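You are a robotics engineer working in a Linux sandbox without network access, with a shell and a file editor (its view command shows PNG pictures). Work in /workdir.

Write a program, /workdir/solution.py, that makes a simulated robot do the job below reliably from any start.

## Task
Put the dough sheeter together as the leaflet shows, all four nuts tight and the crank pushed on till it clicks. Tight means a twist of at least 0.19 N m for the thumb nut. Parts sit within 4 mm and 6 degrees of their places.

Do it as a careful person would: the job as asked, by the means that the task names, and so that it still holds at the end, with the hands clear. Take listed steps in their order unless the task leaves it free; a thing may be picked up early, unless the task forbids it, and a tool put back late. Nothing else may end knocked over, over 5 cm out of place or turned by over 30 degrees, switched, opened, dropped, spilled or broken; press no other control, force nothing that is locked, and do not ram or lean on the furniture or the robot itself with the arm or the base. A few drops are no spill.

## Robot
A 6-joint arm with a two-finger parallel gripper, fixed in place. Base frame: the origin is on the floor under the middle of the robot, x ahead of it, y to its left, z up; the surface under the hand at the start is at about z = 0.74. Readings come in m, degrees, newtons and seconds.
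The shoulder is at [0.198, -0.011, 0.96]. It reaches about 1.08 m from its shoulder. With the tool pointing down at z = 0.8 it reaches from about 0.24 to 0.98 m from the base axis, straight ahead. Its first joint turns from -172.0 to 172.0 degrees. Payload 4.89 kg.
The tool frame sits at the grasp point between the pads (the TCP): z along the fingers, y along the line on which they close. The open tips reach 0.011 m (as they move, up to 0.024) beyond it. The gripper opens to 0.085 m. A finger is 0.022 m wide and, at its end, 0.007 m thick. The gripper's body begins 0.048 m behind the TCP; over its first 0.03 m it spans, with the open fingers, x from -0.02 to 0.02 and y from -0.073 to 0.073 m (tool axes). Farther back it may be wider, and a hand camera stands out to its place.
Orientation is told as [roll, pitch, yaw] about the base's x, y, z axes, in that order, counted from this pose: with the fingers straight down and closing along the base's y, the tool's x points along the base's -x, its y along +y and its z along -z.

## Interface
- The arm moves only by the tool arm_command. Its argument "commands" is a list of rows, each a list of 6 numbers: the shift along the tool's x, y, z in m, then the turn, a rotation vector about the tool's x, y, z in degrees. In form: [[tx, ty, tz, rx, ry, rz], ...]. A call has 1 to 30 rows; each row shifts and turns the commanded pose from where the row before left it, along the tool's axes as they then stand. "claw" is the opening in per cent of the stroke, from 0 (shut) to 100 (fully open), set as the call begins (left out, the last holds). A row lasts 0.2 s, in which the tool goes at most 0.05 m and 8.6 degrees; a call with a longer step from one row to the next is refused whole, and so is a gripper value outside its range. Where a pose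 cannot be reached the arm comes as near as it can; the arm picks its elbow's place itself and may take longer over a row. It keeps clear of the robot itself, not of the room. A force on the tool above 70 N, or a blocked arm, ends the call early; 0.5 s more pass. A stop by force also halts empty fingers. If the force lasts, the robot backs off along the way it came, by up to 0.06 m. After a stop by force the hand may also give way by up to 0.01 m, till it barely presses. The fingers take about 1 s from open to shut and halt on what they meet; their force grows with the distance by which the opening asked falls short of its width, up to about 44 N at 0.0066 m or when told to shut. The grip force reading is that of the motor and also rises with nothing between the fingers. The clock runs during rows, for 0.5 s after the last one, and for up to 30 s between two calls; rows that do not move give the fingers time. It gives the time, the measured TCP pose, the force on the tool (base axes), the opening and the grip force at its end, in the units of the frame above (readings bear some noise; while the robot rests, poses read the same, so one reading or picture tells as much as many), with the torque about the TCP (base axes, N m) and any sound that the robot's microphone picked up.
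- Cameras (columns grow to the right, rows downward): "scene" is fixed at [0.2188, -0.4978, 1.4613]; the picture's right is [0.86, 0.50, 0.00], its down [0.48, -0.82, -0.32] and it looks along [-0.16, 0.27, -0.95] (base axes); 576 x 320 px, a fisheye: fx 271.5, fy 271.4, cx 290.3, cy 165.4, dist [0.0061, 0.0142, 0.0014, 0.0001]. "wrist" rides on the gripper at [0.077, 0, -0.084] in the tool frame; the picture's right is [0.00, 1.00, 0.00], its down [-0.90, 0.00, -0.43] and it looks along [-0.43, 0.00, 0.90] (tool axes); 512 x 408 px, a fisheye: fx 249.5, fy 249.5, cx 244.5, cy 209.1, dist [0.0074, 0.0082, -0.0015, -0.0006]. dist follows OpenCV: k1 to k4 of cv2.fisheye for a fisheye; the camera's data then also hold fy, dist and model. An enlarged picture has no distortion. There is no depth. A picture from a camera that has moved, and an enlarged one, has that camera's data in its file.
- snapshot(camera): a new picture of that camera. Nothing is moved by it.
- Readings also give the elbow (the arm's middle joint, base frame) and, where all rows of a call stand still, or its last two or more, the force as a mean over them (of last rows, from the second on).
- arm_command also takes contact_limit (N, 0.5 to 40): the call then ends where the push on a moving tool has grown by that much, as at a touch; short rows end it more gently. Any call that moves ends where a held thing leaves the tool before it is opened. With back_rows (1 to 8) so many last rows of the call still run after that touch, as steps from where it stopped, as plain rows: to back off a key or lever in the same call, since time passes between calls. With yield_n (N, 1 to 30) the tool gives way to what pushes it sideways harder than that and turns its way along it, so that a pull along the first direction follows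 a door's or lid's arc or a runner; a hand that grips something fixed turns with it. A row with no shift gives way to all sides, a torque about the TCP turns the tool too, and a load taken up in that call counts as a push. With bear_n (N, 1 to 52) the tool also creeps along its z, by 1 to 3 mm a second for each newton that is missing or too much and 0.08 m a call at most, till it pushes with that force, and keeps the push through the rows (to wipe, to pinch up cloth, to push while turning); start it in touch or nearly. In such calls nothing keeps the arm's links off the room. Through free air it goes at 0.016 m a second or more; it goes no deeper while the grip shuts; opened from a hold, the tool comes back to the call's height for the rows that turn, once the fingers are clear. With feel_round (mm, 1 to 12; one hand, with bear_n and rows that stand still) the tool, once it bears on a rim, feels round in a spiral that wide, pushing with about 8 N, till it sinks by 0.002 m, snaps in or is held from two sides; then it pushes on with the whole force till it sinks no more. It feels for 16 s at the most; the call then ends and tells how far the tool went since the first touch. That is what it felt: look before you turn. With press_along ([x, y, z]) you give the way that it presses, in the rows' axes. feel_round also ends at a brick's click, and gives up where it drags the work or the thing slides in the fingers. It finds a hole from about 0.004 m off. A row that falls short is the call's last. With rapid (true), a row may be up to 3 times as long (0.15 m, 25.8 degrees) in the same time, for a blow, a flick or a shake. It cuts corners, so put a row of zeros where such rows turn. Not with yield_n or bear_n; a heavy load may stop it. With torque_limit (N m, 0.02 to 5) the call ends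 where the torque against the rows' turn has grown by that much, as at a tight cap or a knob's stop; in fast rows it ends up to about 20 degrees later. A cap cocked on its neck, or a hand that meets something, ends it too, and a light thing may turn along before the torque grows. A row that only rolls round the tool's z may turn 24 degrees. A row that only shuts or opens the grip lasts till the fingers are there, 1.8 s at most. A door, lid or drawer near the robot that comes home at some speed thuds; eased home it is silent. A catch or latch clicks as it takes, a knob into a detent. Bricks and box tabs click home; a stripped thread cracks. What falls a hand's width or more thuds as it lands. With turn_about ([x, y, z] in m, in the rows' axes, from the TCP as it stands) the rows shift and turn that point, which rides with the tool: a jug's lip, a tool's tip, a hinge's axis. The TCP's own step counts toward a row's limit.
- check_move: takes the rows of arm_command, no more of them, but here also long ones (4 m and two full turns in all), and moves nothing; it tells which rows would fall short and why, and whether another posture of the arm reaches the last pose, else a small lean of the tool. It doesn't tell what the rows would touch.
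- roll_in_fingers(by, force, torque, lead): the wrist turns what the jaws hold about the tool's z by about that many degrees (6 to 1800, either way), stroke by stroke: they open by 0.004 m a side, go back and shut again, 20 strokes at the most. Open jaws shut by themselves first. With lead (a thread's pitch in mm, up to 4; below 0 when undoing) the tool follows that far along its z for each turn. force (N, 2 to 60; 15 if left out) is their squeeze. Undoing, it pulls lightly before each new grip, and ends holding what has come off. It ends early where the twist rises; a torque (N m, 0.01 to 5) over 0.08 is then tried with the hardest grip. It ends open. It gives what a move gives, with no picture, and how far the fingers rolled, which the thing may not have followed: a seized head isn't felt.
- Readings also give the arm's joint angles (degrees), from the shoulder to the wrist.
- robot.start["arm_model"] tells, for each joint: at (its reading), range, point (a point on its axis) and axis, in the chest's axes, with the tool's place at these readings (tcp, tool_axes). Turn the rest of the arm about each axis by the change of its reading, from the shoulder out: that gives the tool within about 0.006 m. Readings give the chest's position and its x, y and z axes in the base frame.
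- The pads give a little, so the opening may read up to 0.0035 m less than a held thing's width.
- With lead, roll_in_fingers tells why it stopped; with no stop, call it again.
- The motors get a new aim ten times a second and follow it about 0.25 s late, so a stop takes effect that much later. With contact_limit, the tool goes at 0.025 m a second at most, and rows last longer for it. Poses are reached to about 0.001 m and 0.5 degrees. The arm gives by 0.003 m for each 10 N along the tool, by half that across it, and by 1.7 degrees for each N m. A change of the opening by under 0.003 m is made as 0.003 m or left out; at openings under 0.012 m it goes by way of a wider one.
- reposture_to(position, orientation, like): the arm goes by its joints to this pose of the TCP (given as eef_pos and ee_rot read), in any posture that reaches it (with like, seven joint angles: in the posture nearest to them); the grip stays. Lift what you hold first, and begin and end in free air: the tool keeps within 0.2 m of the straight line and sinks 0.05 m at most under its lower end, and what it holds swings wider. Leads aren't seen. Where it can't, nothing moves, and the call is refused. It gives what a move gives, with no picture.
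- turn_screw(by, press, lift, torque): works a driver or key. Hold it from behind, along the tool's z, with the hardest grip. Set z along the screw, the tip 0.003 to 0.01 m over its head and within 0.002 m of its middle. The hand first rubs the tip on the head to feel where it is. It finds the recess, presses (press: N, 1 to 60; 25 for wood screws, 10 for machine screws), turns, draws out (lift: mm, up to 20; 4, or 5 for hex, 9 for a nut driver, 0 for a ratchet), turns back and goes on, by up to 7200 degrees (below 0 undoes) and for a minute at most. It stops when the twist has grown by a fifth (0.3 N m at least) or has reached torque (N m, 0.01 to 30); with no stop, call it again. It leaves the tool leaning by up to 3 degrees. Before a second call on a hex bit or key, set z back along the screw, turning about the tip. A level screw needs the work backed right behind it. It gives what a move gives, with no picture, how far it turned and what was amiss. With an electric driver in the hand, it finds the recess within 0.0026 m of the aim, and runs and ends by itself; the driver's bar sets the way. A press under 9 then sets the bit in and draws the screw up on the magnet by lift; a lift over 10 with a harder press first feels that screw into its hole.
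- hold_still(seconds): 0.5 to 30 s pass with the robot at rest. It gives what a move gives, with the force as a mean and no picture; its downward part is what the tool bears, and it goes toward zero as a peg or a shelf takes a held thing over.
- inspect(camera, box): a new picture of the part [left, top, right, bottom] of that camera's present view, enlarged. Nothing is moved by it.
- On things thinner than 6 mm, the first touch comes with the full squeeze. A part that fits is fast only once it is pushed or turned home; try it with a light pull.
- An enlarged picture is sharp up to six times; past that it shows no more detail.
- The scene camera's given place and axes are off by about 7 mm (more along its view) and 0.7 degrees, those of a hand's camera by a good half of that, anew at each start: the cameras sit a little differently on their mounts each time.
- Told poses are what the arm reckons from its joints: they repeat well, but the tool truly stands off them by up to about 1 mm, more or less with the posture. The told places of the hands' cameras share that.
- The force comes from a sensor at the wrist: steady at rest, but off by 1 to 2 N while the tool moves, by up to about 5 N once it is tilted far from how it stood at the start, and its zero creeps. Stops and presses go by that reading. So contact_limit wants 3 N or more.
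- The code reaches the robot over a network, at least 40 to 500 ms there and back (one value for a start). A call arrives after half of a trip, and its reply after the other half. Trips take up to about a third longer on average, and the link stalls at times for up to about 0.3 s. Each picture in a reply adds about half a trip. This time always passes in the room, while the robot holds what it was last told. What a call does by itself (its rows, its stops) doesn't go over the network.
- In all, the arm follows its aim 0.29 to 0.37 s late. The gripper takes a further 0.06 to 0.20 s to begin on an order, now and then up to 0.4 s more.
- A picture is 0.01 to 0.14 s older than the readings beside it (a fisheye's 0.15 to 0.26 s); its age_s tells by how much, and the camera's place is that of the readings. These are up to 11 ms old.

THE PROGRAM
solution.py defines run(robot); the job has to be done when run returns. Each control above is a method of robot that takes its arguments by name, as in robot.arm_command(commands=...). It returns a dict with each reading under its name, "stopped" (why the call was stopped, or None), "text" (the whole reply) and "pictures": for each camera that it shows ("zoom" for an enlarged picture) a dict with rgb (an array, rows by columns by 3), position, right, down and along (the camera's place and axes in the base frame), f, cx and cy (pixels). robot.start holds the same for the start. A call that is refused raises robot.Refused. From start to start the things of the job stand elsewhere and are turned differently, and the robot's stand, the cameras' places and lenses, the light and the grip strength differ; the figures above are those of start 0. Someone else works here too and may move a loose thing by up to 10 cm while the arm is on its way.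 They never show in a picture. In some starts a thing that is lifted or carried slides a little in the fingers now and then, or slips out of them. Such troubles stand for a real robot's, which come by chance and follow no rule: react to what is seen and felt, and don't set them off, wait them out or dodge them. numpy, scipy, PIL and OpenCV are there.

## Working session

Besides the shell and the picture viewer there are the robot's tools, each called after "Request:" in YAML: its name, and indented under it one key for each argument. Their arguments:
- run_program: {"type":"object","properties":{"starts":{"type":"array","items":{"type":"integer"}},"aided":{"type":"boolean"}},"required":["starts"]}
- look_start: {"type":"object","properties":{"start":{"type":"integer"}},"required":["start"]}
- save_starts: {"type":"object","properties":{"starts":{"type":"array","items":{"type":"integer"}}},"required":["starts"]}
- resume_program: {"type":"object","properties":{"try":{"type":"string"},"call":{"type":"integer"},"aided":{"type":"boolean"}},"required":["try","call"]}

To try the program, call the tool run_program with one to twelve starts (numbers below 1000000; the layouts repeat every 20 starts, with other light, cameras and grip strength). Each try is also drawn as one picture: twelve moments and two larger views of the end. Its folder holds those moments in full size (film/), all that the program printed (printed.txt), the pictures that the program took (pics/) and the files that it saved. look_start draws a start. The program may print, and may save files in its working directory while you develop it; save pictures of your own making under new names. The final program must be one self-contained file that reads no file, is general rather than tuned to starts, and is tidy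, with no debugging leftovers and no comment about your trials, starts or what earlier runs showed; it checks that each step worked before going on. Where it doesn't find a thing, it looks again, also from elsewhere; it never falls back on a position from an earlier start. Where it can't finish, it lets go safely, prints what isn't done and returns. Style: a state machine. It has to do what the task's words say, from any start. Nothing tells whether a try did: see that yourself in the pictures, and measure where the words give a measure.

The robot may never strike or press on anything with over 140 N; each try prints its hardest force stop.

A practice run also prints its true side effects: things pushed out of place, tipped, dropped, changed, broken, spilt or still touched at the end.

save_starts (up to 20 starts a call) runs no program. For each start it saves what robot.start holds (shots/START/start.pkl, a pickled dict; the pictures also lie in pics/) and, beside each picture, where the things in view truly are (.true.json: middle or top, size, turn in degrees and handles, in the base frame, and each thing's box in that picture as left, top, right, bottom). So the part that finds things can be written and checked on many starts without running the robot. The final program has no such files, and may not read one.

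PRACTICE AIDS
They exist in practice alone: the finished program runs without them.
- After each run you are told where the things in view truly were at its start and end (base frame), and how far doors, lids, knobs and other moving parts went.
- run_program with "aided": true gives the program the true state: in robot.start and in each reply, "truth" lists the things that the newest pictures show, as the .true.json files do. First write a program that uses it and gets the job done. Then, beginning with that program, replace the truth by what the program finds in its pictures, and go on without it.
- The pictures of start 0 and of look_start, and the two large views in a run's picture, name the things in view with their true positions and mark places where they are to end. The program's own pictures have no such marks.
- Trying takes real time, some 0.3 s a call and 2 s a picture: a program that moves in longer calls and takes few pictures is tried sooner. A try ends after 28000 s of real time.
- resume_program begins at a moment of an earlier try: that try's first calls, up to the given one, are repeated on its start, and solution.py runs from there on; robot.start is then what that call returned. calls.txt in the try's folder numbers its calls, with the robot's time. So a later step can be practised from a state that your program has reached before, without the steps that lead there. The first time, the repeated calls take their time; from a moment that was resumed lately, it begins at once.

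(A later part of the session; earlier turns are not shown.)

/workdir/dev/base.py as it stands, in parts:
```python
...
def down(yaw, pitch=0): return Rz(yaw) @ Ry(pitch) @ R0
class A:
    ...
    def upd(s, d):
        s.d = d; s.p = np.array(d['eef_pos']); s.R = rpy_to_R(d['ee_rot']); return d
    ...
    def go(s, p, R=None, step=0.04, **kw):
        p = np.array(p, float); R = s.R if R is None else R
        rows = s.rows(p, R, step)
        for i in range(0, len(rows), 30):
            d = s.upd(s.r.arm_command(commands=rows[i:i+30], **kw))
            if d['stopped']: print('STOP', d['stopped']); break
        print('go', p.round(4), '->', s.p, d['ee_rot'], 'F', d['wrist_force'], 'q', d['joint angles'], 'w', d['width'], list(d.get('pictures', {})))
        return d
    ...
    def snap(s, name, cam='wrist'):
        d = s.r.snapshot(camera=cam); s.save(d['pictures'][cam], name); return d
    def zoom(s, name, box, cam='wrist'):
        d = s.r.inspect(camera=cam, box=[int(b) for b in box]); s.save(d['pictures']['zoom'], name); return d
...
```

View /workdir/pics/m.png

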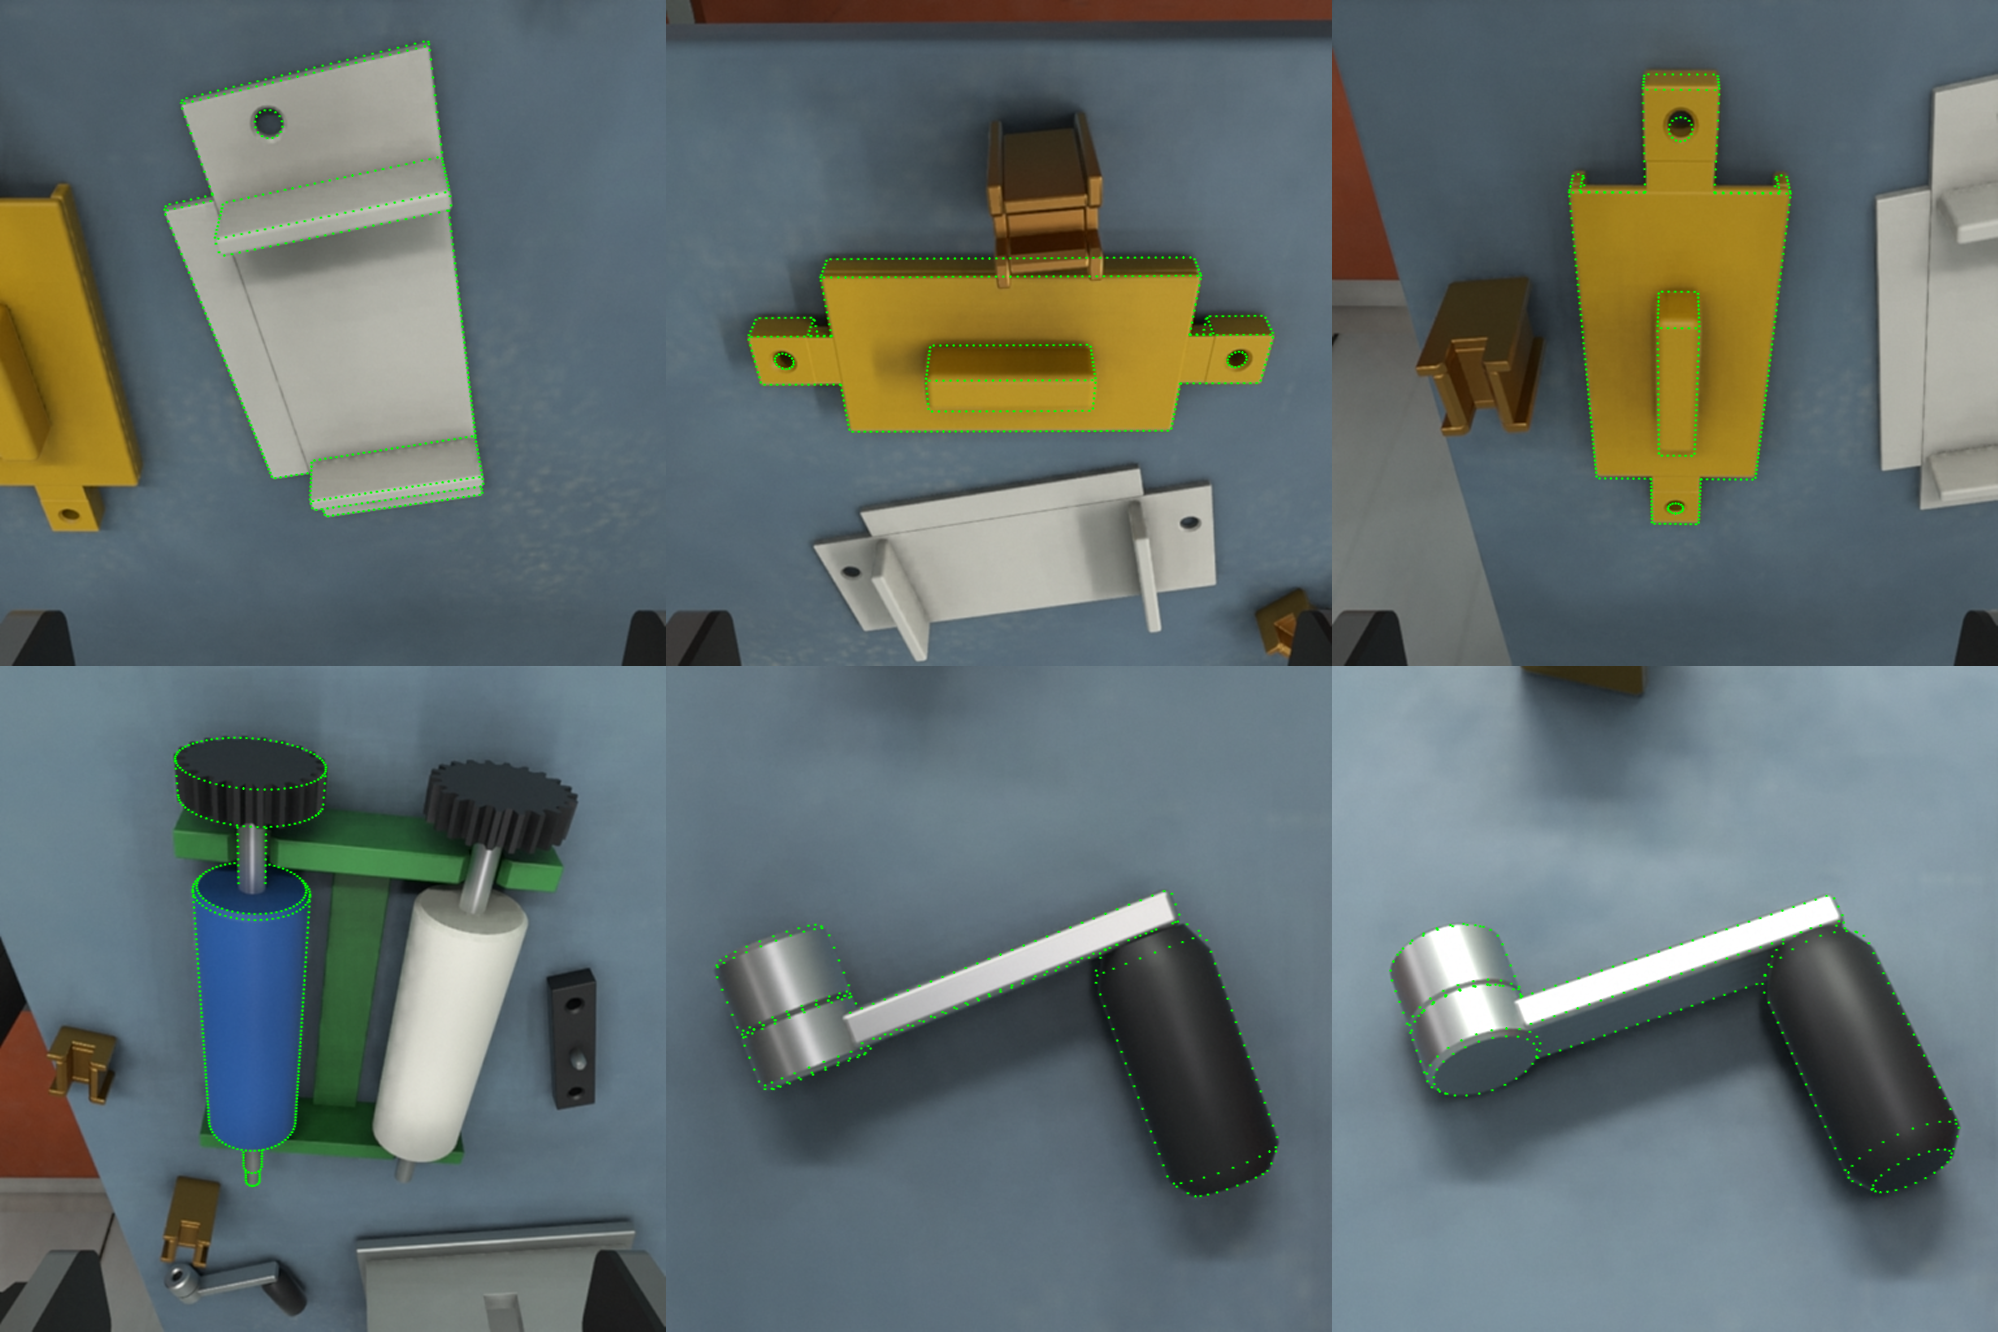

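```bash
cd /workdir && cat dev/base.py > solution.py; cat >> solution.py <<'EOF'
def run(robot):
    import builtins
    a=A(robot); T={}
    a.go([a.p[0],a.p[1],1.15])
    spots=[(0.52,-0.32,15),(0.72,-0.28,5),(0.72,0.0,5),(0.52,0.0,15),(0.52,0.34,15),(0.72,0.32,5)]
    if a.p[0]+a.p[1]>0: spots=spots[::-1]
    for k,(u,v,pitch) in enumerate(spots):
        a.go([(u+v)*.7071,(v-u)*.7071,1.13],down(-45,pitch))
        robot.arm_command(commands=[[0]*6])
        for d in (a.snap(f'f{k}'),a.zoom(f'z{k}',[95,10,395,310])):
            for t in d.get('truth',[]): T[(t['name'],tuple(t['centre']))]=t
    json.dump(list(T.values()),open('truth.json','w'))
    sc=robot.start['pictures']['scene']
    if abs(sc['position'][0]-0.4031)<1e-4 and abs(sc['position'][1]+0.651)<1e-4:
        k=0
        for claw in (100,26):
          for yaw,pitch in [(-20,-60),(70,0),(-20,0)]:
            a.go([0.56,-0.56,1.05],down(yaw,pitch),claw=claw); robot.arm_command(commands=[[0]*6]*3)
            a.upd(robot.hold_still(seconds=0.5))
            a.snap(f's{k}','scene'); k+=1
EOF
```

```text
(no output)
```

Request:
run_program:
  starts: [0,1,2,3,4,5,6,7,8,9]
  aided: true

```text
start 0: the program ran to its end; ended at 23 s after 25 calls; force stops 0; side effects: none; picture: runs/007_start0/film.png
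truly, at the start (base frame, m): sheeter frame middle [0.435, -0.435, 0.811], turned -135.0 degrees; short bearing block middle [0.428, -0.219, 0.752], turned -39.0 degrees; tall bearing block middle [0.493, -0.039, 0.763], turned -130.0 degrees; clamp bar middle [0.74, -0.402, 0.751], turned 49.0 degrees; short bearing block middle [0.24, -0.409, 0.752], turned -55.0 degrees; tall bearing block middle [0.291, -0.813, 0.763], turned 27.0 degrees; clamp bar middle [0.375, -0.247, 0.751], turned 63.0 degrees; white roller middle [0.59, -0.154, 0.771], turned -49.0 degrees; blue roller middle [0.53, -0.095, 0.771], turned -49.0 degrees; green dough table middle [0.671, -0.22, 0.753], turned 39.0 degrees; white dough table middle [0.278, -0.607, 0.753], turned -141.0 degrees; finger guard middle [0.072, -0.566, 0.756], turned 55.0 degrees; thumb nut middle [0.581, -0.326, 0.749], turned -2.0 degrees; thumb nut middle [0.693, -0.34, 0.749], turned -17.0 degrees; thumb nut middle [0.518, -0.555, 0.749], turned -140.0 degrees; thumb nut middle [0.263, -0.471, 0.749], turned 44.0 degrees
truly, at the end (base frame, m): sheeter frame middle [0.435, -0.435, 0.811], turned -135.0 degrees; short bearing block middle [0.428, -0.219, 0.752], turned -39.0 degrees; tall bearing block middle [0.493, -0.039, 0.763], turned -130.0 degrees; clamp bar middle [0.74, -0.402, 0.751], turned 49.0 degrees; short bearing block middle [0.24, -0.409, 0.752], turned -55.0 degrees; tall bearing block middle [0.291, -0.813, 0.763], turned 27.0 degrees; clamp bar middle [0.375, -0.247, 0.751], turned 63.0 degrees; white roller middle [0.59, -0.154, 0.771], turned -49.0 degrees; blue roller middle [0.53, -0.095, 0.771], turned -49.0 degrees; green dough table middle [0.671, -0.22, 0.753], turned 39.0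 degrees; white dough table middle [0.278, -0.607, 0.753], turned -141.0 degrees; finger guard middle [0.072, -0.566, 0.756], turned 55.0 degrees; thumb nut middle [0.581, -0.326, 0.749], turned -2.0 degrees; thumb nut middle [0.693, -0.34, 0.749], turned -17.0 degrees; thumb nut middle [0.518, -0.555, 0.749], turned -140.0 degrees; thumb nut middle [0.263, -0.471, 0.749], turned 44.0 degrees
go [ 0.1601 -0.435   1.15  ] -> [ 0.1599 -0.4349  1.1501] [-0.2, 0.0, -0.1] F [0.2, 0.1, -0.9] q [-94.5, -9.0, 0.0, 97.3, 88.4, 90.0, -94.4] w 0.0852 []
go [ 0.1414 -0.594   1.13  ] -> [ 0.1418 -0.5936  1.1296] [0.2, 15.2, -45.1] F [-1.0, 0.3, 0.1] q [-90.7, 20.4, 0.0, 66.1, 75.5, 100.7, -44.6] w 0.0852 []
go [ 0.3111 -0.7071  1.13  ] -> [ 0.3116 -0.7072  1.1306] [0.0, 4.9, -45.0] F [-0.7, 0.1, -0.4] q [-79.8, 40.8, 0.0, 34.9, 71.7, 92.8, -34.7] w 0.0852 []
go [ 0.5091 -0.5091  1.13  ] -> [ 0.5081 -0.5083  1.1289] [-0.1, 4.7, -45.0] F [-0.3, -0.3, 0.2] q [-59.5, 27.3, 0.0, 56.8, 79.6, 91.3, -14.5] w 0.0852 []
go [ 0.3677 -0.3677  1.13  ] -> [ 0.3675 -0.368   1.1311] [-0.2, 15.0, -45.1] F [-0.7, -0.2, 0.3] q [-63.8, 4.9, 0.0, 84.2, 74.9, 95.0, -18.1] w 0.0852 []
go [ 0.6081 -0.1273  1.13  ] -> [ 0.6068 -0.1261  1.1305] [-0.1, 15.2, -44.9] F [-0.9, 0.2, 0.3] q [-28.6, 15.4, 0.0, 71.7, 72.5, 85.9, 15.7] w 0.0852 []
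go [ 0.7354 -0.2828  1.13  ] -> [ 0.7358 -0.2827  1.1304] [0.1, 5.2, -44.9] F [-0.5, 0.4, 0.2] q [-33.6, 37.3, 0.0, 40.6, 72.9, 88.9, 11.2] w 0.0852 []

start 1: the program ran to its end; ended at 25 s after 25 calls; force stops 0; side effects: none; picture: runs/007_start1/film.png
truly, at the start (base frame, m): sheeter frame middle [0.442, -0.438, 0.811], turned -130.0 degrees; short bearing block middle [0.432, -0.249, 0.752], turned 114.0 degrees; tall bearing block middle [0.185, -0.376, 0.763], turned 80.0 degrees; clamp bar middle [0.517, -0.294, 0.751], turned -122.0 degrees; short bearing block middle [0.136, -0.479, 0.752], turned -35.0 degrees; tall bearing block middle [0.302, -0.569, 0.763], turned -179.0 degrees; clamp bar middle [0.24, -0.733, 0.751], turned 96.0 degrees; white roller middle [0.624, -0.133, 0.771], turned -15.0 degrees; blue roller middle [0.541, -0.117, 0.771], turned -15.0 degrees; green dough table middle [0.775, -0.366, 0.753], turned -76.0 degrees; white dough table middle [0.165, -0.636, 0.753], turned -131.0 degrees; finger guard middle [0.03, -0.574, 0.756], turned -136.0 degrees; thumb nut middle [0.392, -0.601, 0.749], turned 75.0 degrees; thumb nut middle [0.63, -0.297, 0.749], turned -64.0 degrees; thumb nut middle [0.624, -0.471, 0.749], turned 102.0 degrees; thumb nut middle [0.251, -0.489, 0.749], turned 141.0 degrees
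truly, at the end (base frame, m): sheeter frame middle [0.442, -0.438, 0.811], turned -130.0 degrees; short bearing block middle [0.432, -0.249, 0.752], turned 114.0 degrees; tall bearing block middle [0.185, -0.376, 0.763], turned 80.0 degrees; clamp bar middle [0.517, -0.294, 0.751], turned -122.0 degrees; short bearing block middle [0.136, -0.479, 0.752], turned -35.0 degrees; tall bearing block middle [0.302, -0.569, 0.763], turned -179.0 degrees; clamp bar middle [0.24, -0.733, 0.751], turned 96.0 degrees; white roller middle [0.624, -0.133, 0.771], turned -15.0 degrees; blue roller middle [0.541, -0.117, 0.771], turned -15.0 degrees; green dough table middle [0.775, -0.366, 0.753], turned -76.0 degrees; white dough table middle [0.165, -0.636, 0.753], turned -131.0 degrees; finger guard middle [0.03, -0.574, 0.756], turned -136.0 degrees; thumb nut middle [0.392, -0.601, 0.749], turned 75.0 degrees; thumb nut middle [0.63, -0.297, 0.749], turned -64.0 degrees; thumb nut middle [0.624, -0.471, 0.749], turned 102.0 degrees; thumb nut middle [0.251, -0.489, 0.749], turned 141.0 degrees
go [ 0.2244 -0.5479  1.15  ] -> [ 0.2248 -0.5479  1.1504] [0.0, 0.0, 0.1] F [0.3, 0.1, 0.1] q [-86.8, 8.7, 0.0, 79.5, 88.3, 90.0, -86.9] w 0.0852 []
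go [ 0.1414 -0.594   1.13  ] -> [ 0.1415 -0.5936  1.1296] [-0.1, 15.0, -44.9] F [1.3, -0.2, 0.0] q [-90.7, 20.2, 0.0, 66.5, 76.1, 100.8, -44.8] w 0.0852 []
go [ 0.3111 -0.7071  1.13  ] -> [ 0.3107 -0.7081  1.1301] [0.2, 5.0, -45.1] F [0.4, 0.4, 0.2] q [-79.9, 41.2, 0.0, 34.2, 71.2, 92.7, -34.7] w 0.0852 []
go [ 0.5091 -0.5091  1.13  ] -> [ 0.5091 -0.5089  1.1298] [-0.2, 5.0, -45.2] F [0.4, 0.1, 0.3] q [-59.5, 27.7, 0.0, 56.0, 79.0, 91.4, -14.2] w 0.0852 []
go [ 0.3677 -0.3677  1.13  ] -> [ 0.3668 -0.3683  1.1299] [0.0, 14.9, -44.7] F [-0.3, -0.5, 0.5] q [-63.9, 4.8, 0.0, 84.5, 75.2, 94.8, -18.6] w 0.0852 []
go [ 0.6081 -0.1273  1.13  ] -> [ 0.6101 -0.1277  1.1299] [0.1, 15.2, -45.1] F [0.2, -0.8, -0.3] q [-28.7, 15.9, 0.0, 71.2, 72.5, 85.7, 15.8] w 0.0852 []
go [ 0.7354 -0.2828  1.13  ] -> [ 0.7345 -0.2841  1.1308] [-0.2, 5.0, -45.1] F [1.1, -0.3, 0.1] q [-33.7, 37.2, 0.0, 40.8, 73.0, 89.2, 11.4] w 0.0852 []

start 2: the program ran to its end; ended at 21 s after 25 calls; force stops 0; side effects: none; picture: runs/007_start2/film.png
truly, at the start (base frame, m): sheeter frame middle [0.611, -0.574, 0.811], turned -46.0 degrees; short bearing block middle [0.573, -0.329, 0.752], turned -116.0 degrees; tall bearing block middle [0.642, -0.401, 0.763], turned -152.0 degrees; clamp bar middle [0.704, -0.465, 0.751], turned -139.0 degrees; short bearing block middle [0.227, -0.53, 0.752], turned 161.0 degrees; tall bearing block middle [0.396, -0.511, 0.763], turned -10.0 degrees; clamp bar middle [0.412, -0.881, 0.751], turned -56.0 degrees; white roller middle [0.735, -0.186, 0.771], turned -40.0 degrees; blue roller middle [0.667, -0.136, 0.771], turned -40.0 degrees; green dough table middle [0.841, -0.258, 0.753], turned 49.0 degrees; white dough table middle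 [0.296, -0.733, 0.753], turned 53.0 degrees; finger guard middle [0.13, -0.708, 0.756], turned 55.0 degrees; thumb nut middle [0.418, -0.4, 0.749], turned -139.0 degrees; thumb nut middle [0.738, -0.407, 0.749], turned -155.0 degrees; thumb nut middle [0.341, -0.42, 0.749], turned -66.0 degrees; thumb nut middle [0.39, -0.6, 0.749], turned 14.0 degrees
truly, at the end (base frame, m): sheeter frame middle [0.611, -0.574, 0.811], turned -46.0 degrees; short bearing block middle [0.573, -0.329, 0.752], turned -116.0 degrees; tall bearing block middle [0.642, -0.401, 0.763], turned -152.0 degrees; clamp bar middle [0.704, -0.465, 0.751], turned -139.0 degrees; short bearing block middle [0.227, -0.53, 0.752], turned 161.0 degrees; tall bearing block middle [0.396, -0.511, 0.763], turned -10.0 degrees; clamp bar middle [0.412, -0.881, 0.751], turned -56.0 degrees; white roller middle [0.735, -0.186, 0.771], turned -40.0 degrees; blue roller middle [0.667, -0.136, 0.771], turned -40.0 degrees; green dough table middle [0.841, -0.258, 0.753], turned 49.0 degrees; white dough table middle [0.296, -0.733, 0.753], turned 53.0 degrees; finger guard middle [0.13, -0.708, 0.756], turned 55.0 degrees; thumb nut middle [0.418, -0.4, 0.749], turned -139.0 degrees; thumb nut middle [0.738, -0.407, 0.749], turned -155.0 degrees; thumb nut middle [0.341, -0.42, 0.749], turned -66.0 degrees; thumb nut middle [0.39, -0.6, 0.749], turned 14.0 degrees
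go [ 0.4995 -0.2353  1.15  ] -> [ 0.4993 -0.2349  1.1502] [-0.2, -0.1, 0.1] F [0.2, 0.0, -0.6] q [-43.7, -1.7, 0.0, 90.7, 89.2, 90.1, -43.8] w 0.0851 []
go [ 0.7354 -0.2828  1.13  ] -> [ 0.7357 -0.2827  1.1288] [-0.1, 5.2, -45.0] F [0.4, 0.0, 1.8] q [-33.6, 37.4, 0.0, 40.7, 72.9, 89.0, 11.4] w 0.0851 []
go [ 0.6081 -0.1273  1.13  ] -> [ 0.6079 -0.1275  1.1303] [0.4, 14.6, -44.9] F [1.1, 0.3, 2.1] q [-28.8, 15.2, 0.0, 72.1, 73.3, 85.7, 15.6] w 0.0851 []
go [ 0.3677 -0.3677  1.13  ] -> [ 0.3677 -0.3677  1.1317] [0.0, 15.1, -45.2] F [1.1, 0.4, 1.7] q [-63.8, 5.0, 0.0, 84.0, 74.7, 94.8, -18.0] w 0.0851 []
go [ 0.5091 -0.5091  1.13  ] -> [ 0.5111 -0.5083  1.1294] [-0.2, 5.2, -44.9] F [0.5, 0.7, 0.6] q [-59.2, 28.0, 0.0, 55.6, 78.5, 91.5, -14.3] w 0.0851 []
go [ 0.3111 -0.7071  1.13  ] -> [ 0.3101 -0.707   1.1296] [0.0, 5.1, -45.0] F [0.0, 0.7, 0.5] q [-79.8, 40.8, 0.0, 35.0, 71.7, 92.9, -34.8] w 0.0851 []
go [ 0.1414 -0.594   1.13  ] -> [ 0.1412 -0.5945  1.1292] [-0.1, 14.8, -45.0] F [1.4, -0.5, 2.1] q [-90.8, 20.1, 0.0, 66.6, 76.4, 100.7, -44.9] w 0.0851 []

start 3: the program ran to its end; ended at 29 s after 25 calls; force stops 0; side effects: none; picture: runs/007_start3/film.png
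truly, at the start (base frame, m): sheeter frame middle [0.514, -0.413, 0.811], turned -128.0 degrees; short bearing block middle [0.476, -0.226, 0.752], turned -69.0 degrees; tall bearing block middle [0.781, -0.362, 0.763], turned -119.0 degrees; clamp bar middle [0.686, -0.334, 0.751], turned -166.0 degrees; short bearing block middle [0.221, -0.386, 0.752], turned 139.0 degrees; tall bearing block middle [0.352, -0.501, 0.763], turned 23.0 degrees; clamp bar middle [0.473, -0.671, 0.751], turned -170.0 degrees; white roller middle [0.702, -0.087, 0.771], turned -46.0 degrees; blue roller middle [0.638, -0.032, 0.771], turned -46.0 degrees; green dough table middle [0.899, -0.242, 0.753], turned -60.0 degrees; white dough table middle [0.257, -0.71, 0.753], turned -68.0 degrees; finger guard middle [0.161, -0.535, 0.756], turned -150.0 degrees; thumb nut middle [0.733, -0.428, 0.749], turned -133.0 degrees; thumb nut middle [0.777, -0.287, 0.749], turned -37.0 degrees; thumb nut middle [0.569, -0.554, 0.749], turned 37.0 degrees; thumb nut middle [0.64, -0.542, 0.749], turned -146.0 degrees
truly, at the end (base frame, m): sheeter frame middle [0.514, -0.413, 0.811], turned -128.0 degrees; short bearing block middle [0.476, -0.226, 0.752], turned -69.0 degrees; tall bearing block middle [0.781, -0.362, 0.763], turned -119.0 degrees; clamp bar middle [0.686, -0.334, 0.751], turned -166.0 degrees; short bearing block middle [0.221, -0.386, 0.752], turned 139.0 degrees; tall bearing block middle [0.352, -0.501, 0.763], turned 23.0 degrees; clamp bar middle [0.473, -0.671, 0.751], turned -170.0 degrees; white roller middle [0.702, -0.087, 0.771], turned -46.0 degrees; blue roller middle [0.638, -0.032, 0.771], turned -46.0 degrees; green dough table middle [0.899, -0.242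, 0.753], turned -60.0 degrees; white dough table middle [0.257, -0.71, 0.753], turned -68.0 degrees; finger guard middle [0.161, -0.535, 0.756], turned -150.0 degrees; thumb nut middle [0.733, -0.428, 0.749], turned -133.0 degrees; thumb nut middle [0.777, -0.287, 0.749], turned -37.0 degrees; thumb nut middle [0.569, -0.554, 0.749], turned 37.0 degrees; thumb nut middle [0.64, -0.542, 0.749], turned -146.0 degrees
go [ 0.2302 -0.5684  1.15  ] -> [ 0.2304 -0.5681  1.1506] [-0.1, 0.0, 0.0] F [0.3, -0.4, -0.7] q [-86.3, 11.6, 0.0, 76.0, 87.8, 90.0, -86.3] w 0.0852 []
go [ 0.1414 -0.594   1.13  ] -> [ 0.1408 -0.5939  1.1296] [0.0, 15.0, -45.1] F [0.5, 0.8, -0.1] q [-90.8, 20.3, 0.0, 66.3, 76.0, 100.7, -44.6] w 0.0852 []
go [ 0.3111 -0.7071  1.13  ] -> [ 0.3122 -0.7065  1.1298] [-0.1, 5.1, -44.9] F [0.0, -0.3, -0.2] q [-79.7, 40.9, 0.0, 34.8, 71.5, 93.0, -34.7] w 0.0852 []
go [ 0.5091 -0.5091  1.13  ] -> [ 0.5085 -0.5098  1.1311] [0.2, 4.9, -44.9] F [-0.2, -0.4, -0.2] q [-59.7, 27.7, 0.0, 55.8, 78.7, 91.1, -14.7] w 0.0852 []
go [ 0.3677 -0.3677  1.13  ] -> [ 0.3681 -0.3671  1.1303] [0.0, 15.0, -45.0] F [-0.2, 0.7, 0.6] q [-63.8, 4.8, 0.0, 84.4, 75.0, 94.7, -18.2] w 0.0852 []
go [ 0.6081 -0.1273  1.13  ] -> [ 0.6082 -0.1271  1.1297] [0.0, 15.1, -45.0] F [-0.5, 0.1, 0.6] q [-28.7, 15.6, 0.0, 71.6, 72.7, 85.8, 15.8] w 0.0852 []
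go [ 0.7354 -0.2828  1.13  ] -> [ 0.7345 -0.2835  1.1301] [-0.2, 5.0, -45.0] F [-0.4, -0.3, 0.3] q [-33.6, 37.1, 0.0, 41.0, 73.1, 89.2, 11.3] w 0.0852 []

start 4: the program ran to its end; ended at 23 s after 25 calls; force stops 0; side effects: none; picture: runs/007_start4/film.png
truly, at the start (base frame, m): sheeter frame middle [0.498, -0.506, 0.811], turned -77.0 degrees; short bearing block middle [0.556, -0.283, 0.752], turned -137.0 degrees; tall bearing block middle [0.381, -0.279, 0.763], turned 53.0 degrees; clamp bar middle [0.77, -0.358, 0.751], turned 146.0 degrees; short bearing block middle [0.258, -0.404, 0.752], turned -59.0 degrees; tall bearing block middle [0.174, -0.431, 0.763], turned -68.0 degrees; clamp bar middle [0.387, -0.664, 0.751], turned -2.0 degrees; white roller middle [0.657, -0.119, 0.771], turned -45.0 degrees; blue roller middle [0.592, -0.065, 0.771], turned -45.0 degrees; green dough table middle [0.681, -0.295, 0.753], turned -122.0 degrees; white dough table middle [0.22, -0.673, 0.753], turned -135.0 degrees; finger guard middle [0.119, -0.596, 0.756], turned 24.0 degrees; thumb nut middle [0.517, -0.226, 0.749], turned 89.0 degrees; thumb nut middle [0.714, -0.465, 0.749], turned 36.0 degrees; thumb nut middle [0.337, -0.813, 0.749], turned 74.0 degrees; thumb nut middle [0.33, -0.567, 0.749], turned 132.0 degrees
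truly, at the end (base frame, m): sheeter frame middle [0.498, -0.506, 0.811], turned -77.0 degrees; short bearing block middle [0.556, -0.283, 0.752], turned -137.0 degrees; tall bearing block middle [0.381, -0.279, 0.763], turned 53.0 degrees; clamp bar middle [0.77, -0.358, 0.751], turned 146.0 degrees; short bearing block middle [0.258, -0.404, 0.752], turned -59.0 degrees; tall bearing block middle [0.174, -0.431, 0.763], turned -68.0 degrees; clamp bar middle [0.387, -0.664, 0.751], turned -2.0 degrees; white roller middle [0.657, -0.119, 0.771], turned -45.0 degrees; blue roller middle [0.592, -0.065, 0.771], turned -45.0 degrees; green dough table middle [0.681, -0.295, 0.753], turned -122.0 degrees; white dough table middle [0.22, -0.673, 0.753], turned -135.0 degrees; finger guard middle [0.119, -0.596, 0.756], turned 24.0 degrees; thumb nut middle [0.517, -0.226, 0.749], turned 89.0 degrees; thumb nut middle [0.714, -0.465, 0.749], turned 36.0 degrees; thumb nut middle [0.337, -0.813, 0.749], turned 74.0 degrees; thumb nut middle [0.33, -0.567, 0.749], turned 132.0 degrees
go [ 0.0551 -0.5333  1.15  ] -> [ 0.0554 -0.5334  1.1499] [0.0, 0.0, 0.0] F [-0.8, 0.2, -0.3] q [-105.0, 3.3, 0.0, 85.6, 88.9, 90.0, -105.0] w 0.0852 []
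go [ 0.1414 -0.594   1.13  ] -> [ 0.1413 -0.5938  1.13  ] [0.2, 15.1, -44.9] F [-0.3, 1.0, 2.5] q [-90.8, 20.3, 0.0, 66.2, 75.7, 100.6, -44.8] w 0.0852 []
go [ 0.3111 -0.7071  1.13  ] -> [ 0.3108 -0.7077  1.1298] [0.0, 5.1, -44.8] F [-0.7, 0.5, 0.4] q [-79.8, 41.0, 0.0, 34.6, 71.4, 92.9, -34.9] w 0.0852 []
go [ 0.5091 -0.5091  1.13  ] -> [ 0.5104 -0.5092  1.1293] [-0.2, 5.0, -45.4] F [-0.8, 0.3, 0.7] q [-59.4, 27.8, 0.0, 55.8, 78.9, 91.4, -13.9] w 0.0852 []
go [ 0.3677 -0.3677  1.13  ] -> [ 0.3675 -0.3682  1.1298] [-0.2, 14.6, -45.0] F [0.4, 0.0, 2.1] q [-63.9, 4.7, 0.0, 84.7, 75.5, 94.8, -18.3] w 0.0852 []
go [ 0.6081 -0.1273  1.13  ] -> [ 0.6072 -0.1272  1.1302] [0.0, 15.4, -44.8] F [-0.4, 0.3, 1.2] q [-28.8, 15.6, 0.0, 71.5, 72.3, 85.8, 15.5] w 0.0852 []
go [ 0.7354 -0.2828  1.13  ] -> [ 0.7346 -0.2828  1.1311] [0.1, 5.1, -45.3] F [-0.5, -0.2, 1.1] q [-33.7, 37.2, 0.0, 40.8, 72.9, 88.9, 11.6] w 0.0852 []

start 5: the program ran to its end; ended at 23 s after 25 calls; force stops 0; side effects: none; picture: runs/007_start5/film.png
truly, at the start (base frame, m): sheeter frame middle [0.463, -0.546, 0.811], turned -139.0 degrees; short bearing block middle [0.579, -0.454, 0.752], turned 9.0 degrees; tall bearing block middle [0.638, -0.52, 0.763], turned 104.0 degrees; clamp bar middle [0.413, -0.324, 0.751], turned 18.0 degrees; short bearing block middle [0.273, -0.521, 0.752], turned 87.0 degrees; tall bearing block middle [0.275, -0.655, 0.763], turned -72.0 degrees; clamp bar middle [0.396, -0.68, 0.751], turned -129.0 degrees; white roller middle [0.684, -0.193, 0.771], turned -31.0 degrees; blue roller middle [0.609, -0.156, 0.771], turned -31.0 degrees; green dough table middle [0.803, -0.28, 0.753], turned 62.0 degrees; white dough table middle [0.249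, -0.855, 0.753], turned 66.0 degrees; finger guard middle [0.157, -0.649, 0.756], turned 38.0 degrees; thumb nut middle [0.567, -0.35, 0.749], turned 121.0 degrees; thumb nut middle [0.504, -0.28, 0.749], turned -92.0 degrees; thumb nut middle [0.489, -0.734, 0.749], turned -70.0 degrees; thumb nut middle [0.294, -0.714, 0.749], turned -8.0 degrees
truly, at the end (base frame, m): sheeter frame middle [0.463, -0.546, 0.811], turned -139.0 degrees; short bearing block middle [0.579, -0.454, 0.752], turned 9.0 degrees; tall bearing block middle [0.638, -0.52, 0.763], turned 104.0 degrees; clamp bar middle [0.413, -0.324, 0.751], turned 18.0 degrees; short bearing block middle [0.273, -0.521, 0.752], turned 87.0 degrees; tall bearing block middle [0.275, -0.655, 0.763], turned -72.0 degrees; clamp bar middle [0.396, -0.68, 0.751], turned -129.0 degrees; white roller middle [0.684, -0.193, 0.771], turned -31.0 degrees; blue roller middle [0.609, -0.156, 0.771], turned -31.0 degrees; green dough table middle [0.803, -0.28, 0.753], turned 62.0 degrees; white dough table middle [0.249, -0.855, 0.753], turned 66.0 degrees; finger guard middle [0.157, -0.649, 0.756], turned 38.0 degrees; thumb nut middle [0.567, -0.35, 0.749], turned 121.0 degrees; thumb nut middle [0.504, -0.28, 0.749], turned -92.0 degrees; thumb nut middle [0.489, -0.734, 0.749], turned -70.0 degrees; thumb nut middle [0.294, -0.714, 0.749], turned -8.0 degrees
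go [ 0.2147 -0.5096  1.15  ] -> [ 0.2149 -0.5094  1.1502] [-0.1, 0.0, 0.0] F [-0.2, 0.3, 0.0] q [-87.7, 3.2, 0.0, 85.7, 88.9, 90.0, -87.6] w 0.0853 []
go [ 0.1414 -0.594   1.13  ] -> [ 0.1412 -0.5936  1.1295] [0.2, 15.1, -44.9] F [0.0, -0.2, -0.1] q [-90.8, 20.3, 0.0, 66.3, 75.8, 100.6, -44.8] w 0.0853 []
go [ 0.3111 -0.7071  1.13  ] -> [ 0.3112 -0.707   1.1299] [-0.1, 5.0, -44.9] F [0.1, -0.1, 0.0] q [-79.8, 40.9, 0.0, 34.8, 71.6, 93.0, -34.8] w 0.0853 []
go [ 0.5091 -0.5091  1.13  ] -> [ 0.5089 -0.5103  1.1303] [-0.2, 4.9, -44.9] F [-0.2, 0.0, -0.1] q [-59.5, 27.8, 0.0, 55.8, 78.9, 91.4, -14.6] w 0.0853 []
go [ 0.3677 -0.3677  1.13  ] -> [ 0.3689 -0.3671  1.1299] [0.4, 14.9, -45.0] F [0.3, -0.5, 0.2] q [-63.8, 4.9, 0.0, 84.4, 75.0, 94.4, -18.2] w 0.0853 []
go [ 0.6081 -0.1273  1.13  ] -> [ 0.6084 -0.1282  1.1294] [-0.1, 15.1, -45.0] F [-0.3, -0.3, -0.2] q [-28.7, 15.7, 0.0, 71.5, 72.6, 85.9, 15.8] w 0.0853 []
go [ 0.7354 -0.2828  1.13  ] -> [ 0.7346 -0.2834  1.1296] [0.0, 5.3, -45.1] F [0.3, -0.5, 0.2] q [-33.7, 37.3, 0.0, 40.7, 72.8, 88.9, 11.3] w 0.0853 []

start 6: the program ran to its end; ended at 23 s after 25 calls; force stops 0; side effects: none; picture: runs/007_start6/film.png
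truly, at the start (base frame, m): sheeter frame middle [0.415, -0.449, 0.811], turned -132.0 degrees; short bearing block middle [0.404, -0.194, 0.752], turned -141.0 degrees; tall bearing block middle [0.63, -0.4, 0.763], turned 130.0 degrees; clamp bar middle [0.546, -0.319, 0.751], turned -68.0 degrees; short bearing block middle [0.464, -0.234, 0.752], turned -64.0 degrees; tall bearing block middle [0.238, -0.513, 0.763], turned 123.0 degrees; clamp bar middle [0.399, -0.67, 0.751], turned 157.0 degrees; white roller middle [0.617, -0.101, 0.771], turned -43.0 degrees; blue roller middle [0.551, -0.048, 0.771], turned -43.0 degrees; green dough table middle [0.78, -0.283, 0.753], turned -80.0 degrees; white dough table middle [0.307, -0.744, 0.753], turned 128.0 degrees; finger guard middle [0.025, -0.689, 0.756], turned 90.0 degrees; thumb nut middle [0.558, -0.506, 0.749], turned -34.0 degrees; thumb nut middle [0.656, -0.329, 0.749], turned 141.0 degrees; thumb nut middle [0.225, -0.596, 0.749], turned -143.0 degrees; thumb nut middle [0.22, -0.429, 0.749], turned 102.0 degrees
truly, at the end (base frame, m): sheeter frame middle [0.415, -0.449, 0.811], turned -132.0 degrees; short bearing block middle [0.404, -0.194, 0.752], turned -141.0 degrees; tall bearing block middle [0.63, -0.4, 0.763], turned 130.0 degrees; clamp bar middle [0.546, -0.319, 0.751], turned -68.0 degrees; short bearing block middle [0.464, -0.234, 0.752], turned -64.0 degrees; tall bearing block middle [0.238, -0.513, 0.763], turned 123.0 degrees; clamp bar middle [0.399, -0.67, 0.751], turned 157.0 degrees; white roller middle [0.617, -0.101, 0.771], turned -43.0 degrees; blue roller middle [0.551, -0.048, 0.771], turned -43.0 degrees; green dough table middle [0.78, -0.283, 0.753],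 turned -80.0 degrees; white dough table middle [0.307, -0.744, 0.753], turned 128.0 degrees; finger guard middle [0.025, -0.689, 0.756], turned 90.0 degrees; thumb nut middle [0.558, -0.506, 0.749], turned -34.0 degrees; thumb nut middle [0.656, -0.329, 0.749], turned 141.0 degrees; thumb nut middle [0.225, -0.596, 0.749], turned -143.0 degrees; thumb nut middle [0.22, -0.429, 0.749], turned 102.0 degrees
go [ 0.0489 -0.5584  1.15  ] -> [ 0.0492 -0.558   1.1496] [0.0, 0.0, -0.1] F [-0.8, 0.0, 0.2] q [-105.0, 6.7, 0.0, 81.9, 88.7, 90.0, -104.9] w 0.0852 []
go [ 0.1414 -0.594   1.13  ] -> [ 0.1414 -0.5947  1.13  ] [-0.1, 15.2, -45.0] F [-0.6, -0.3, -0.4] q [-90.7, 20.3, 0.0, 66.2, 75.9, 100.8, -44.7] w 0.0852 []
go [ 0.3111 -0.7071  1.13  ] -> [ 0.3114 -0.7069  1.1301] [0.1, 5.1, -44.8] F [0.3, 0.5, -0.9] q [-79.8, 41.0, 0.0, 34.6, 71.3, 92.8, -34.9] w 0.0852 []
go [ 0.5091 -0.5091  1.13  ] -> [ 0.51   -0.5088  1.131 ] [0.1, 4.9, -45.2] F [-0.1, 0.5, -0.2] q [-59.5, 27.7, 0.0, 55.8, 78.8, 91.1, -14.2] w 0.0852 []
go [ 0.3677 -0.3677  1.13  ] -> [ 0.3667 -0.3679  1.1291] [0.1, 14.6, -45.2] F [0.1, 0.4, -0.1] q [-64.1, 4.5, 0.0, 84.9, 75.6, 94.5, -18.3] w 0.0852 []
go [ 0.6081 -0.1273  1.13  ] -> [ 0.6073 -0.1258  1.129 ] [-0.3, 15.2, -44.7] F [0.4, 0.2, -1.1] q [-28.5, 15.6, 0.0, 71.7, 72.5, 86.1, 15.6] w 0.0852 []
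go [ 0.7354 -0.2828  1.13  ] -> [ 0.7349 -0.2835  1.1295] [0.1, 5.3, -45.0] F [0.2, 0.3, -0.3] q [-33.7, 37.3, 0.0, 40.7, 72.9, 88.9, 11.3] w 0.0852 []

start 7: the program ran to its end; ended at 31 s after 25 calls; force stops 0; side effects: none; picture: runs/007_start7/film.png
truly, at the start (base frame, m): sheeter frame middle [0.449, -0.462, 0.811], turned -134.0 degrees; short bearing block middle [0.781, -0.389, 0.752], turned 100.0 degrees; tall bearing block middle [0.58, -0.383, 0.763], turned -67.0 degrees; clamp bar middle [0.388, -0.299, 0.751], turned 178.0 degrees; short bearing block middle [0.456, -0.667, 0.752], turned -123.0 degrees; tall bearing block middle [0.282, -0.558, 0.763], turned -27.0 degrees; clamp bar middle [0.335, -0.619, 0.751], turned 142.0 degrees; white roller middle [0.589, -0.198, 0.771], turned -47.0 degrees; blue roller middle [0.527, -0.141, 0.771], turned -47.0 degrees; green dough table middle [0.687, -0.285, 0.753], turned 46.0 degrees; white dough table middle [0.166, -0.764, 0.753], turned -116.0 degrees; finger guard middle [0.049, -0.667, 0.756], turned 43.0 degrees; thumb nut middle [0.696, -0.448, 0.749], turned -42.0 degrees; thumb nut middle [0.797, -0.331, 0.749], turned 147.0 degrees; thumb nut middle [0.289, -0.685, 0.749], turned -12.0 degrees; thumb nut middle [0.344, -0.744, 0.749], turned 34.0 degrees
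truly, at the end (base frame, m): sheeter frame middle [0.449, -0.462, 0.811], turned -134.0 degrees; short bearing block middle [0.781, -0.389, 0.752], turned 100.0 degrees; tall bearing block middle [0.58, -0.383, 0.763], turned -67.0 degrees; clamp bar middle [0.388, -0.299, 0.751], turned 178.0 degrees; short bearing block middle [0.456, -0.667, 0.752], turned -123.0 degrees; tall bearing block middle [0.282, -0.558, 0.763], turned -27.0 degrees; clamp bar middle [0.335, -0.619, 0.751], turned 142.0 degrees; white roller middle [0.589, -0.198, 0.771], turned -47.0 degrees; blue roller middle [0.527, -0.141, 0.771], turned -47.0 degrees; green dough table middle [0.687, -0.285, 0.753], turned 46.0 degrees; white dough table middle [0.166, -0.764, 0.753], turned -116.0 degrees; finger guard middle [0.049, -0.667, 0.756], turned 43.0 degrees; thumb nut middle [0.696, -0.448, 0.749], turned -42.0 degrees; thumb nut middle [0.797, -0.331, 0.749], turned 147.0 degrees; thumb nut middle [0.289, -0.685, 0.749], turned -12.0 degrees; thumb nut middle [0.344, -0.744, 0.749], turned 34.0 degrees
go [ 0.207  -0.4721  1.15  ] -> [ 0.2072 -0.4722  1.1504] [-0.1, 0.1, -0.1] F [-0.3, 0.6, -1.0] q [-88.4, -2.2, 0.0, 91.1, 89.0, 90.1, -88.3] w 0.0852 []
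go [ 0.1414 -0.594   1.13  ] -> [ 0.1407 -0.5936  1.1296] [0.1, 15.2, -45.0] F [1.1, -0.4, -0.2] q [-90.8, 20.2, 0.0, 66.4, 75.9, 100.8, -44.8] w 0.0852 []
go [ 0.3111 -0.7071  1.13  ] -> [ 0.3111 -0.7073  1.1309] [-0.2, 4.9, -44.9] F [0.3, -0.3, -0.1] q [-79.8, 40.8, 0.0, 34.8, 71.7, 93.0, -34.8] w 0.0852 []
go [ 0.5091 -0.5091  1.13  ] -> [ 0.5097 -0.5092  1.1305] [0.1, 4.8, -44.9] F [-0.2, -0.3, -0.1] q [-59.5, 27.7, 0.0, 56.0, 79.0, 91.2, -14.6] w 0.0852 []
go [ 0.3677 -0.3677  1.13  ] -> [ 0.368  -0.3674  1.1306] [0.2, 14.7, -44.9] F [0.4, -0.8, 0.1] q [-63.9, 4.7, 0.0, 84.6, 75.2, 94.5, -18.4] w 0.0852 []
go [ 0.6081 -0.1273  1.13  ] -> [ 0.6089 -0.1278  1.1292] [-0.3, 15.3, -45.5] F [0.3, -0.9, 0.0] q [-28.7, 15.9, 0.0, 71.3, 72.4, 85.9, 16.2] w 0.0852 []
go [ 0.7354 -0.2828  1.13  ] -> [ 0.7361 -0.2834  1.1295] [0.0, 5.3, -44.9] F [0.1, -0.7, 0.1] q [-33.6, 37.6, 0.0, 40.2, 72.5, 89.0, 11.3] w 0.0852 []

start 8: the program ran to its end; ended at 33 s after 25 calls; force stops 0; side effects: none; picture: runs/007_start8/film.png
truly, at the start (base frame, m): sheeter frame middle [0.612, -0.47, 0.811], turned -135.0 degrees; short bearing block middle [0.571, -0.191, 0.752], turned 84.0 degrees; tall bearing block middle [0.553, -0.316, 0.763], turned -144.0 degrees; clamp bar middle [0.667, -0.281, 0.751], turned -170.0 degrees; short bearing block middle [0.442, -0.428, 0.752], turned -172.0 degrees; tall bearing block middle [0.62, -0.651, 0.763], turned -5.0 degrees; clamp bar middle [0.341, -0.429, 0.751], turned 7.0 degrees; white roller middle [0.784, -0.133, 0.771], turned -45.0 degrees; blue roller middle [0.719, -0.079, 0.771], turned -45.0 degrees; green dough table middle [0.89, -0.321, 0.753], turned 31.0 degrees; white dough table middle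 [0.403, -0.591, 0.753], turned -167.0 degrees; finger guard middle [0.231, -0.548, 0.756], turned -149.0 degrees; thumb nut middle [0.723, -0.598, 0.749], turned 152.0 degrees; thumb nut middle [0.765, -0.245, 0.749], turned 76.0 degrees; thumb nut middle [0.505, -0.776, 0.749], turned 76.0 degrees; thumb nut middle [0.743, -0.545, 0.749], turned -10.0 degrees
truly, at the end (base frame, m): sheeter frame middle [0.612, -0.47, 0.811], turned -135.0 degrees; short bearing block middle [0.571, -0.191, 0.752], turned 84.0 degrees; tall bearing block middle [0.553, -0.316, 0.763], turned -144.0 degrees; clamp bar middle [0.667, -0.281, 0.751], turned -170.0 degrees; short bearing block middle [0.442, -0.428, 0.752], turned -172.0 degrees; tall bearing block middle [0.62, -0.651, 0.763], turned -5.0 degrees; clamp bar middle [0.341, -0.429, 0.751], turned 7.0 degrees; white roller middle [0.784, -0.133, 0.771], turned -45.0 degrees; blue roller middle [0.719, -0.079, 0.771], turned -45.0 degrees; green dough table middle [0.89, -0.321, 0.753], turned 31.0 degrees; white dough table middle [0.403, -0.591, 0.753], turned -167.0 degrees; finger guard middle [0.231, -0.548, 0.756], turned -149.0 degrees; thumb nut middle [0.723, -0.598, 0.749], turned 152.0 degrees; thumb nut middle [0.765, -0.245, 0.749], turned 76.0 degrees; thumb nut middle [0.505, -0.776, 0.749], turned 76.0 degrees; thumb nut middle [0.743, -0.545, 0.749], turned -10.0 degrees
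go [ 0.6228 -0.1567  1.15  ] -> [ 0.6225 -0.1564  1.1505] [-0.2, -0.2, 0.0] F [-0.1, 0.6, -1.1] q [-28.8, 10.2, 0.0, 77.8, 88.2, 90.0, -28.8] w 0.0851 []
go [ 0.7354 -0.2828  1.13  ] -> [ 0.7355 -0.2831  1.1291] [0.0, 4.9, -45.1] F [-0.6, 0.7, -0.3] q [-33.6, 37.1, 0.0, 41.2, 73.5, 89.0, 11.5] w 0.0851 []
go [ 0.6081 -0.1273  1.13  ] -> [ 0.6076 -0.127   1.1311] [0.0, 15.1, -45.0] F [0.9, 0.5, 0.8] q [-28.7, 15.5, 0.0, 71.5, 72.5, 85.8, 15.8] w 0.0851 []
go [ 0.3677 -0.3677  1.13  ] -> [ 0.3677 -0.3695  1.1293] [0.1, 15.3, -45.0] F [0.3, 1.3, 0.3] q [-63.9, 5.3, 0.0, 84.0, 74.8, 94.8, -18.2] w 0.0851 []
go [ 0.5091 -0.5091  1.13  ] -> [ 0.5104 -0.5084  1.1307] [-0.1, 4.9, -44.9] F [-1.0, 0.7, 0.0] q [-59.4, 27.7, 0.0, 56.0, 79.0, 91.3, -14.4] w 0.0851 []
go [ 0.3111 -0.7071  1.13  ] -> [ 0.3101 -0.7072  1.1303] [0.0, 4.7, -44.9] F [0.1, 0.1, 0.0] q [-79.9, 40.5, 0.0, 35.5, 72.1, 92.7, -34.9] w 0.0851 []
go [ 0.1414 -0.594   1.13  ] -> [ 0.1423 -0.5933  1.1298] [0.2, 15.0, -44.9] F [-0.2, 0.6, 0.8] q [-90.7, 20.3, 0.0, 66.3, 75.8, 100.6, -44.8] w 0.0851 []

start 9: the program ran to its end; ended at 28 s after 25 calls; force stops 0; side effects: none; picture: runs/007_start9/film.png
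truly, at the start (base frame, m): sheeter frame middle [0.47, -0.47, 0.811], turned -135.0 degrees; short bearing block middle [0.682, -0.444, 0.752], turned -85.0 degrees; tall bearing block middle [0.278, -0.498, 0.763], turned -28.0 degrees; clamp bar middle [0.569, -0.337, 0.751], turned -108.0 degrees; short bearing block middle [0.446, -0.669, 0.752], turned 139.0 degrees; tall bearing block middle [0.444, -0.298, 0.763], turned -129.0 degrees; clamp bar middle [0.381, -0.618, 0.751], turned -138.0 degrees; white roller middle [0.662, -0.139, 0.771], turned -28.0 degrees; blue roller middle [0.585, -0.105, 0.771], turned -28.0 degrees; green dough table middle [0.725, -0.276, 0.753], turned 43.0 degrees; white dough table middle [0.205, -0.793, 0.753], turned -131.0 degrees; finger guard middle [0.164, -0.583, 0.756], turned -25.0 degrees; thumb nut middle [0.562, -0.558, 0.749], turned -137.0 degrees; thumb nut middle [0.769, -0.438, 0.749], turned -163.0 degrees; thumb nut middle [0.352, -0.681, 0.749], turned -137.0 degrees; thumb nut middle [0.634, -0.503, 0.749], turned 48.0 degrees
truly, at the end (base frame, m): sheeter frame middle [0.47, -0.47, 0.811], turned -135.0 degrees; short bearing block middle [0.682, -0.444, 0.752], turned -85.0 degrees; tall bearing block middle [0.278, -0.498, 0.763], turned -28.0 degrees; clamp bar middle [0.569, -0.337, 0.751], turned -108.0 degrees; short bearing block middle [0.446, -0.669, 0.752], turned 139.0 degrees; tall bearing block middle [0.444, -0.298, 0.763], turned -129.0 degrees; clamp bar middle [0.381, -0.618, 0.751], turned -138.0 degrees; white roller middle [0.662, -0.139, 0.771], turned -28.0 degrees; blue roller middle [0.585, -0.105, 0.771], turned -28.0 degrees; green dough table middle [0.725, -0.276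, 0.753], turned 43.0 degrees; white dough table middle [0.205, -0.793, 0.753], turned -131.0 degrees; finger guard middle [0.164, -0.583, 0.756], turned -25.0 degrees; thumb nut middle [0.562, -0.558, 0.749], turned -137.0 degrees; thumb nut middle [0.769, -0.438, 0.749], turned -163.0 degrees; thumb nut middle [0.352, -0.681, 0.749], turned -137.0 degrees; thumb nut middle [0.634, -0.503, 0.749], turned 48.0 degrees
go [ 0.2666 -0.5355  1.15  ] -> [ 0.2673 -0.5353  1.15  ] [-0.1, 0.0, 0.0] F [0.2, 0.1, -0.1] q [-82.4, 8.9, 0.0, 79.4, 88.4, 90.0, -82.4] w 0.0853 []
go [ 0.1414 -0.594   1.13  ] -> [ 0.1401 -0.5939  1.1299] [0.0, 15.0, -45.1] F [-0.1, 0.4, -0.5] q [-90.9, 20.2, 0.0, 66.4, 76.0, 100.7, -44.8] w 0.0853 []
go [ 0.3111 -0.7071  1.13  ] -> [ 0.3126 -0.7069  1.1296] [0.1, 5.2, -44.9] F [0.2, 0.2, -0.4] q [-79.7, 41.2, 0.0, 34.2, 71.0, 92.9, -34.7] w 0.0853 []
go [ 0.5091 -0.5091  1.13  ] -> [ 0.5082 -0.5087  1.1294] [-0.2, 4.7, -45.0] F [0.2, 0.4, -1.0] q [-59.5, 27.3, 0.0, 56.7, 79.5, 91.3, -14.5] w 0.0853 []
go [ 0.3677 -0.3677  1.13  ] -> [ 0.3677 -0.3681  1.131 ] [0.2, 14.9, -44.9] F [0.3, 0.8, -0.2] q [-64.0, 4.9, 0.0, 84.2, 74.9, 94.6, -18.4] w 0.0853 []
go [ 0.6081 -0.1273  1.13  ] -> [ 0.6078 -0.1265  1.1298] [0.1, 15.1, -44.9] F [-1.0, 0.1, -0.6] q [-28.7, 15.5, 0.0, 71.8, 72.7, 85.8, 15.7] w 0.0853 []
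go [ 0.7354 -0.2828  1.13  ] -> [ 0.7353 -0.2835  1.1291] [-0.2, 5.2, -44.9] F [-0.1, 0.7, -0.8] q [-33.6, 37.4, 0.0, 40.6, 72.9, 89.1, 11.3] w 0.0853 []
```

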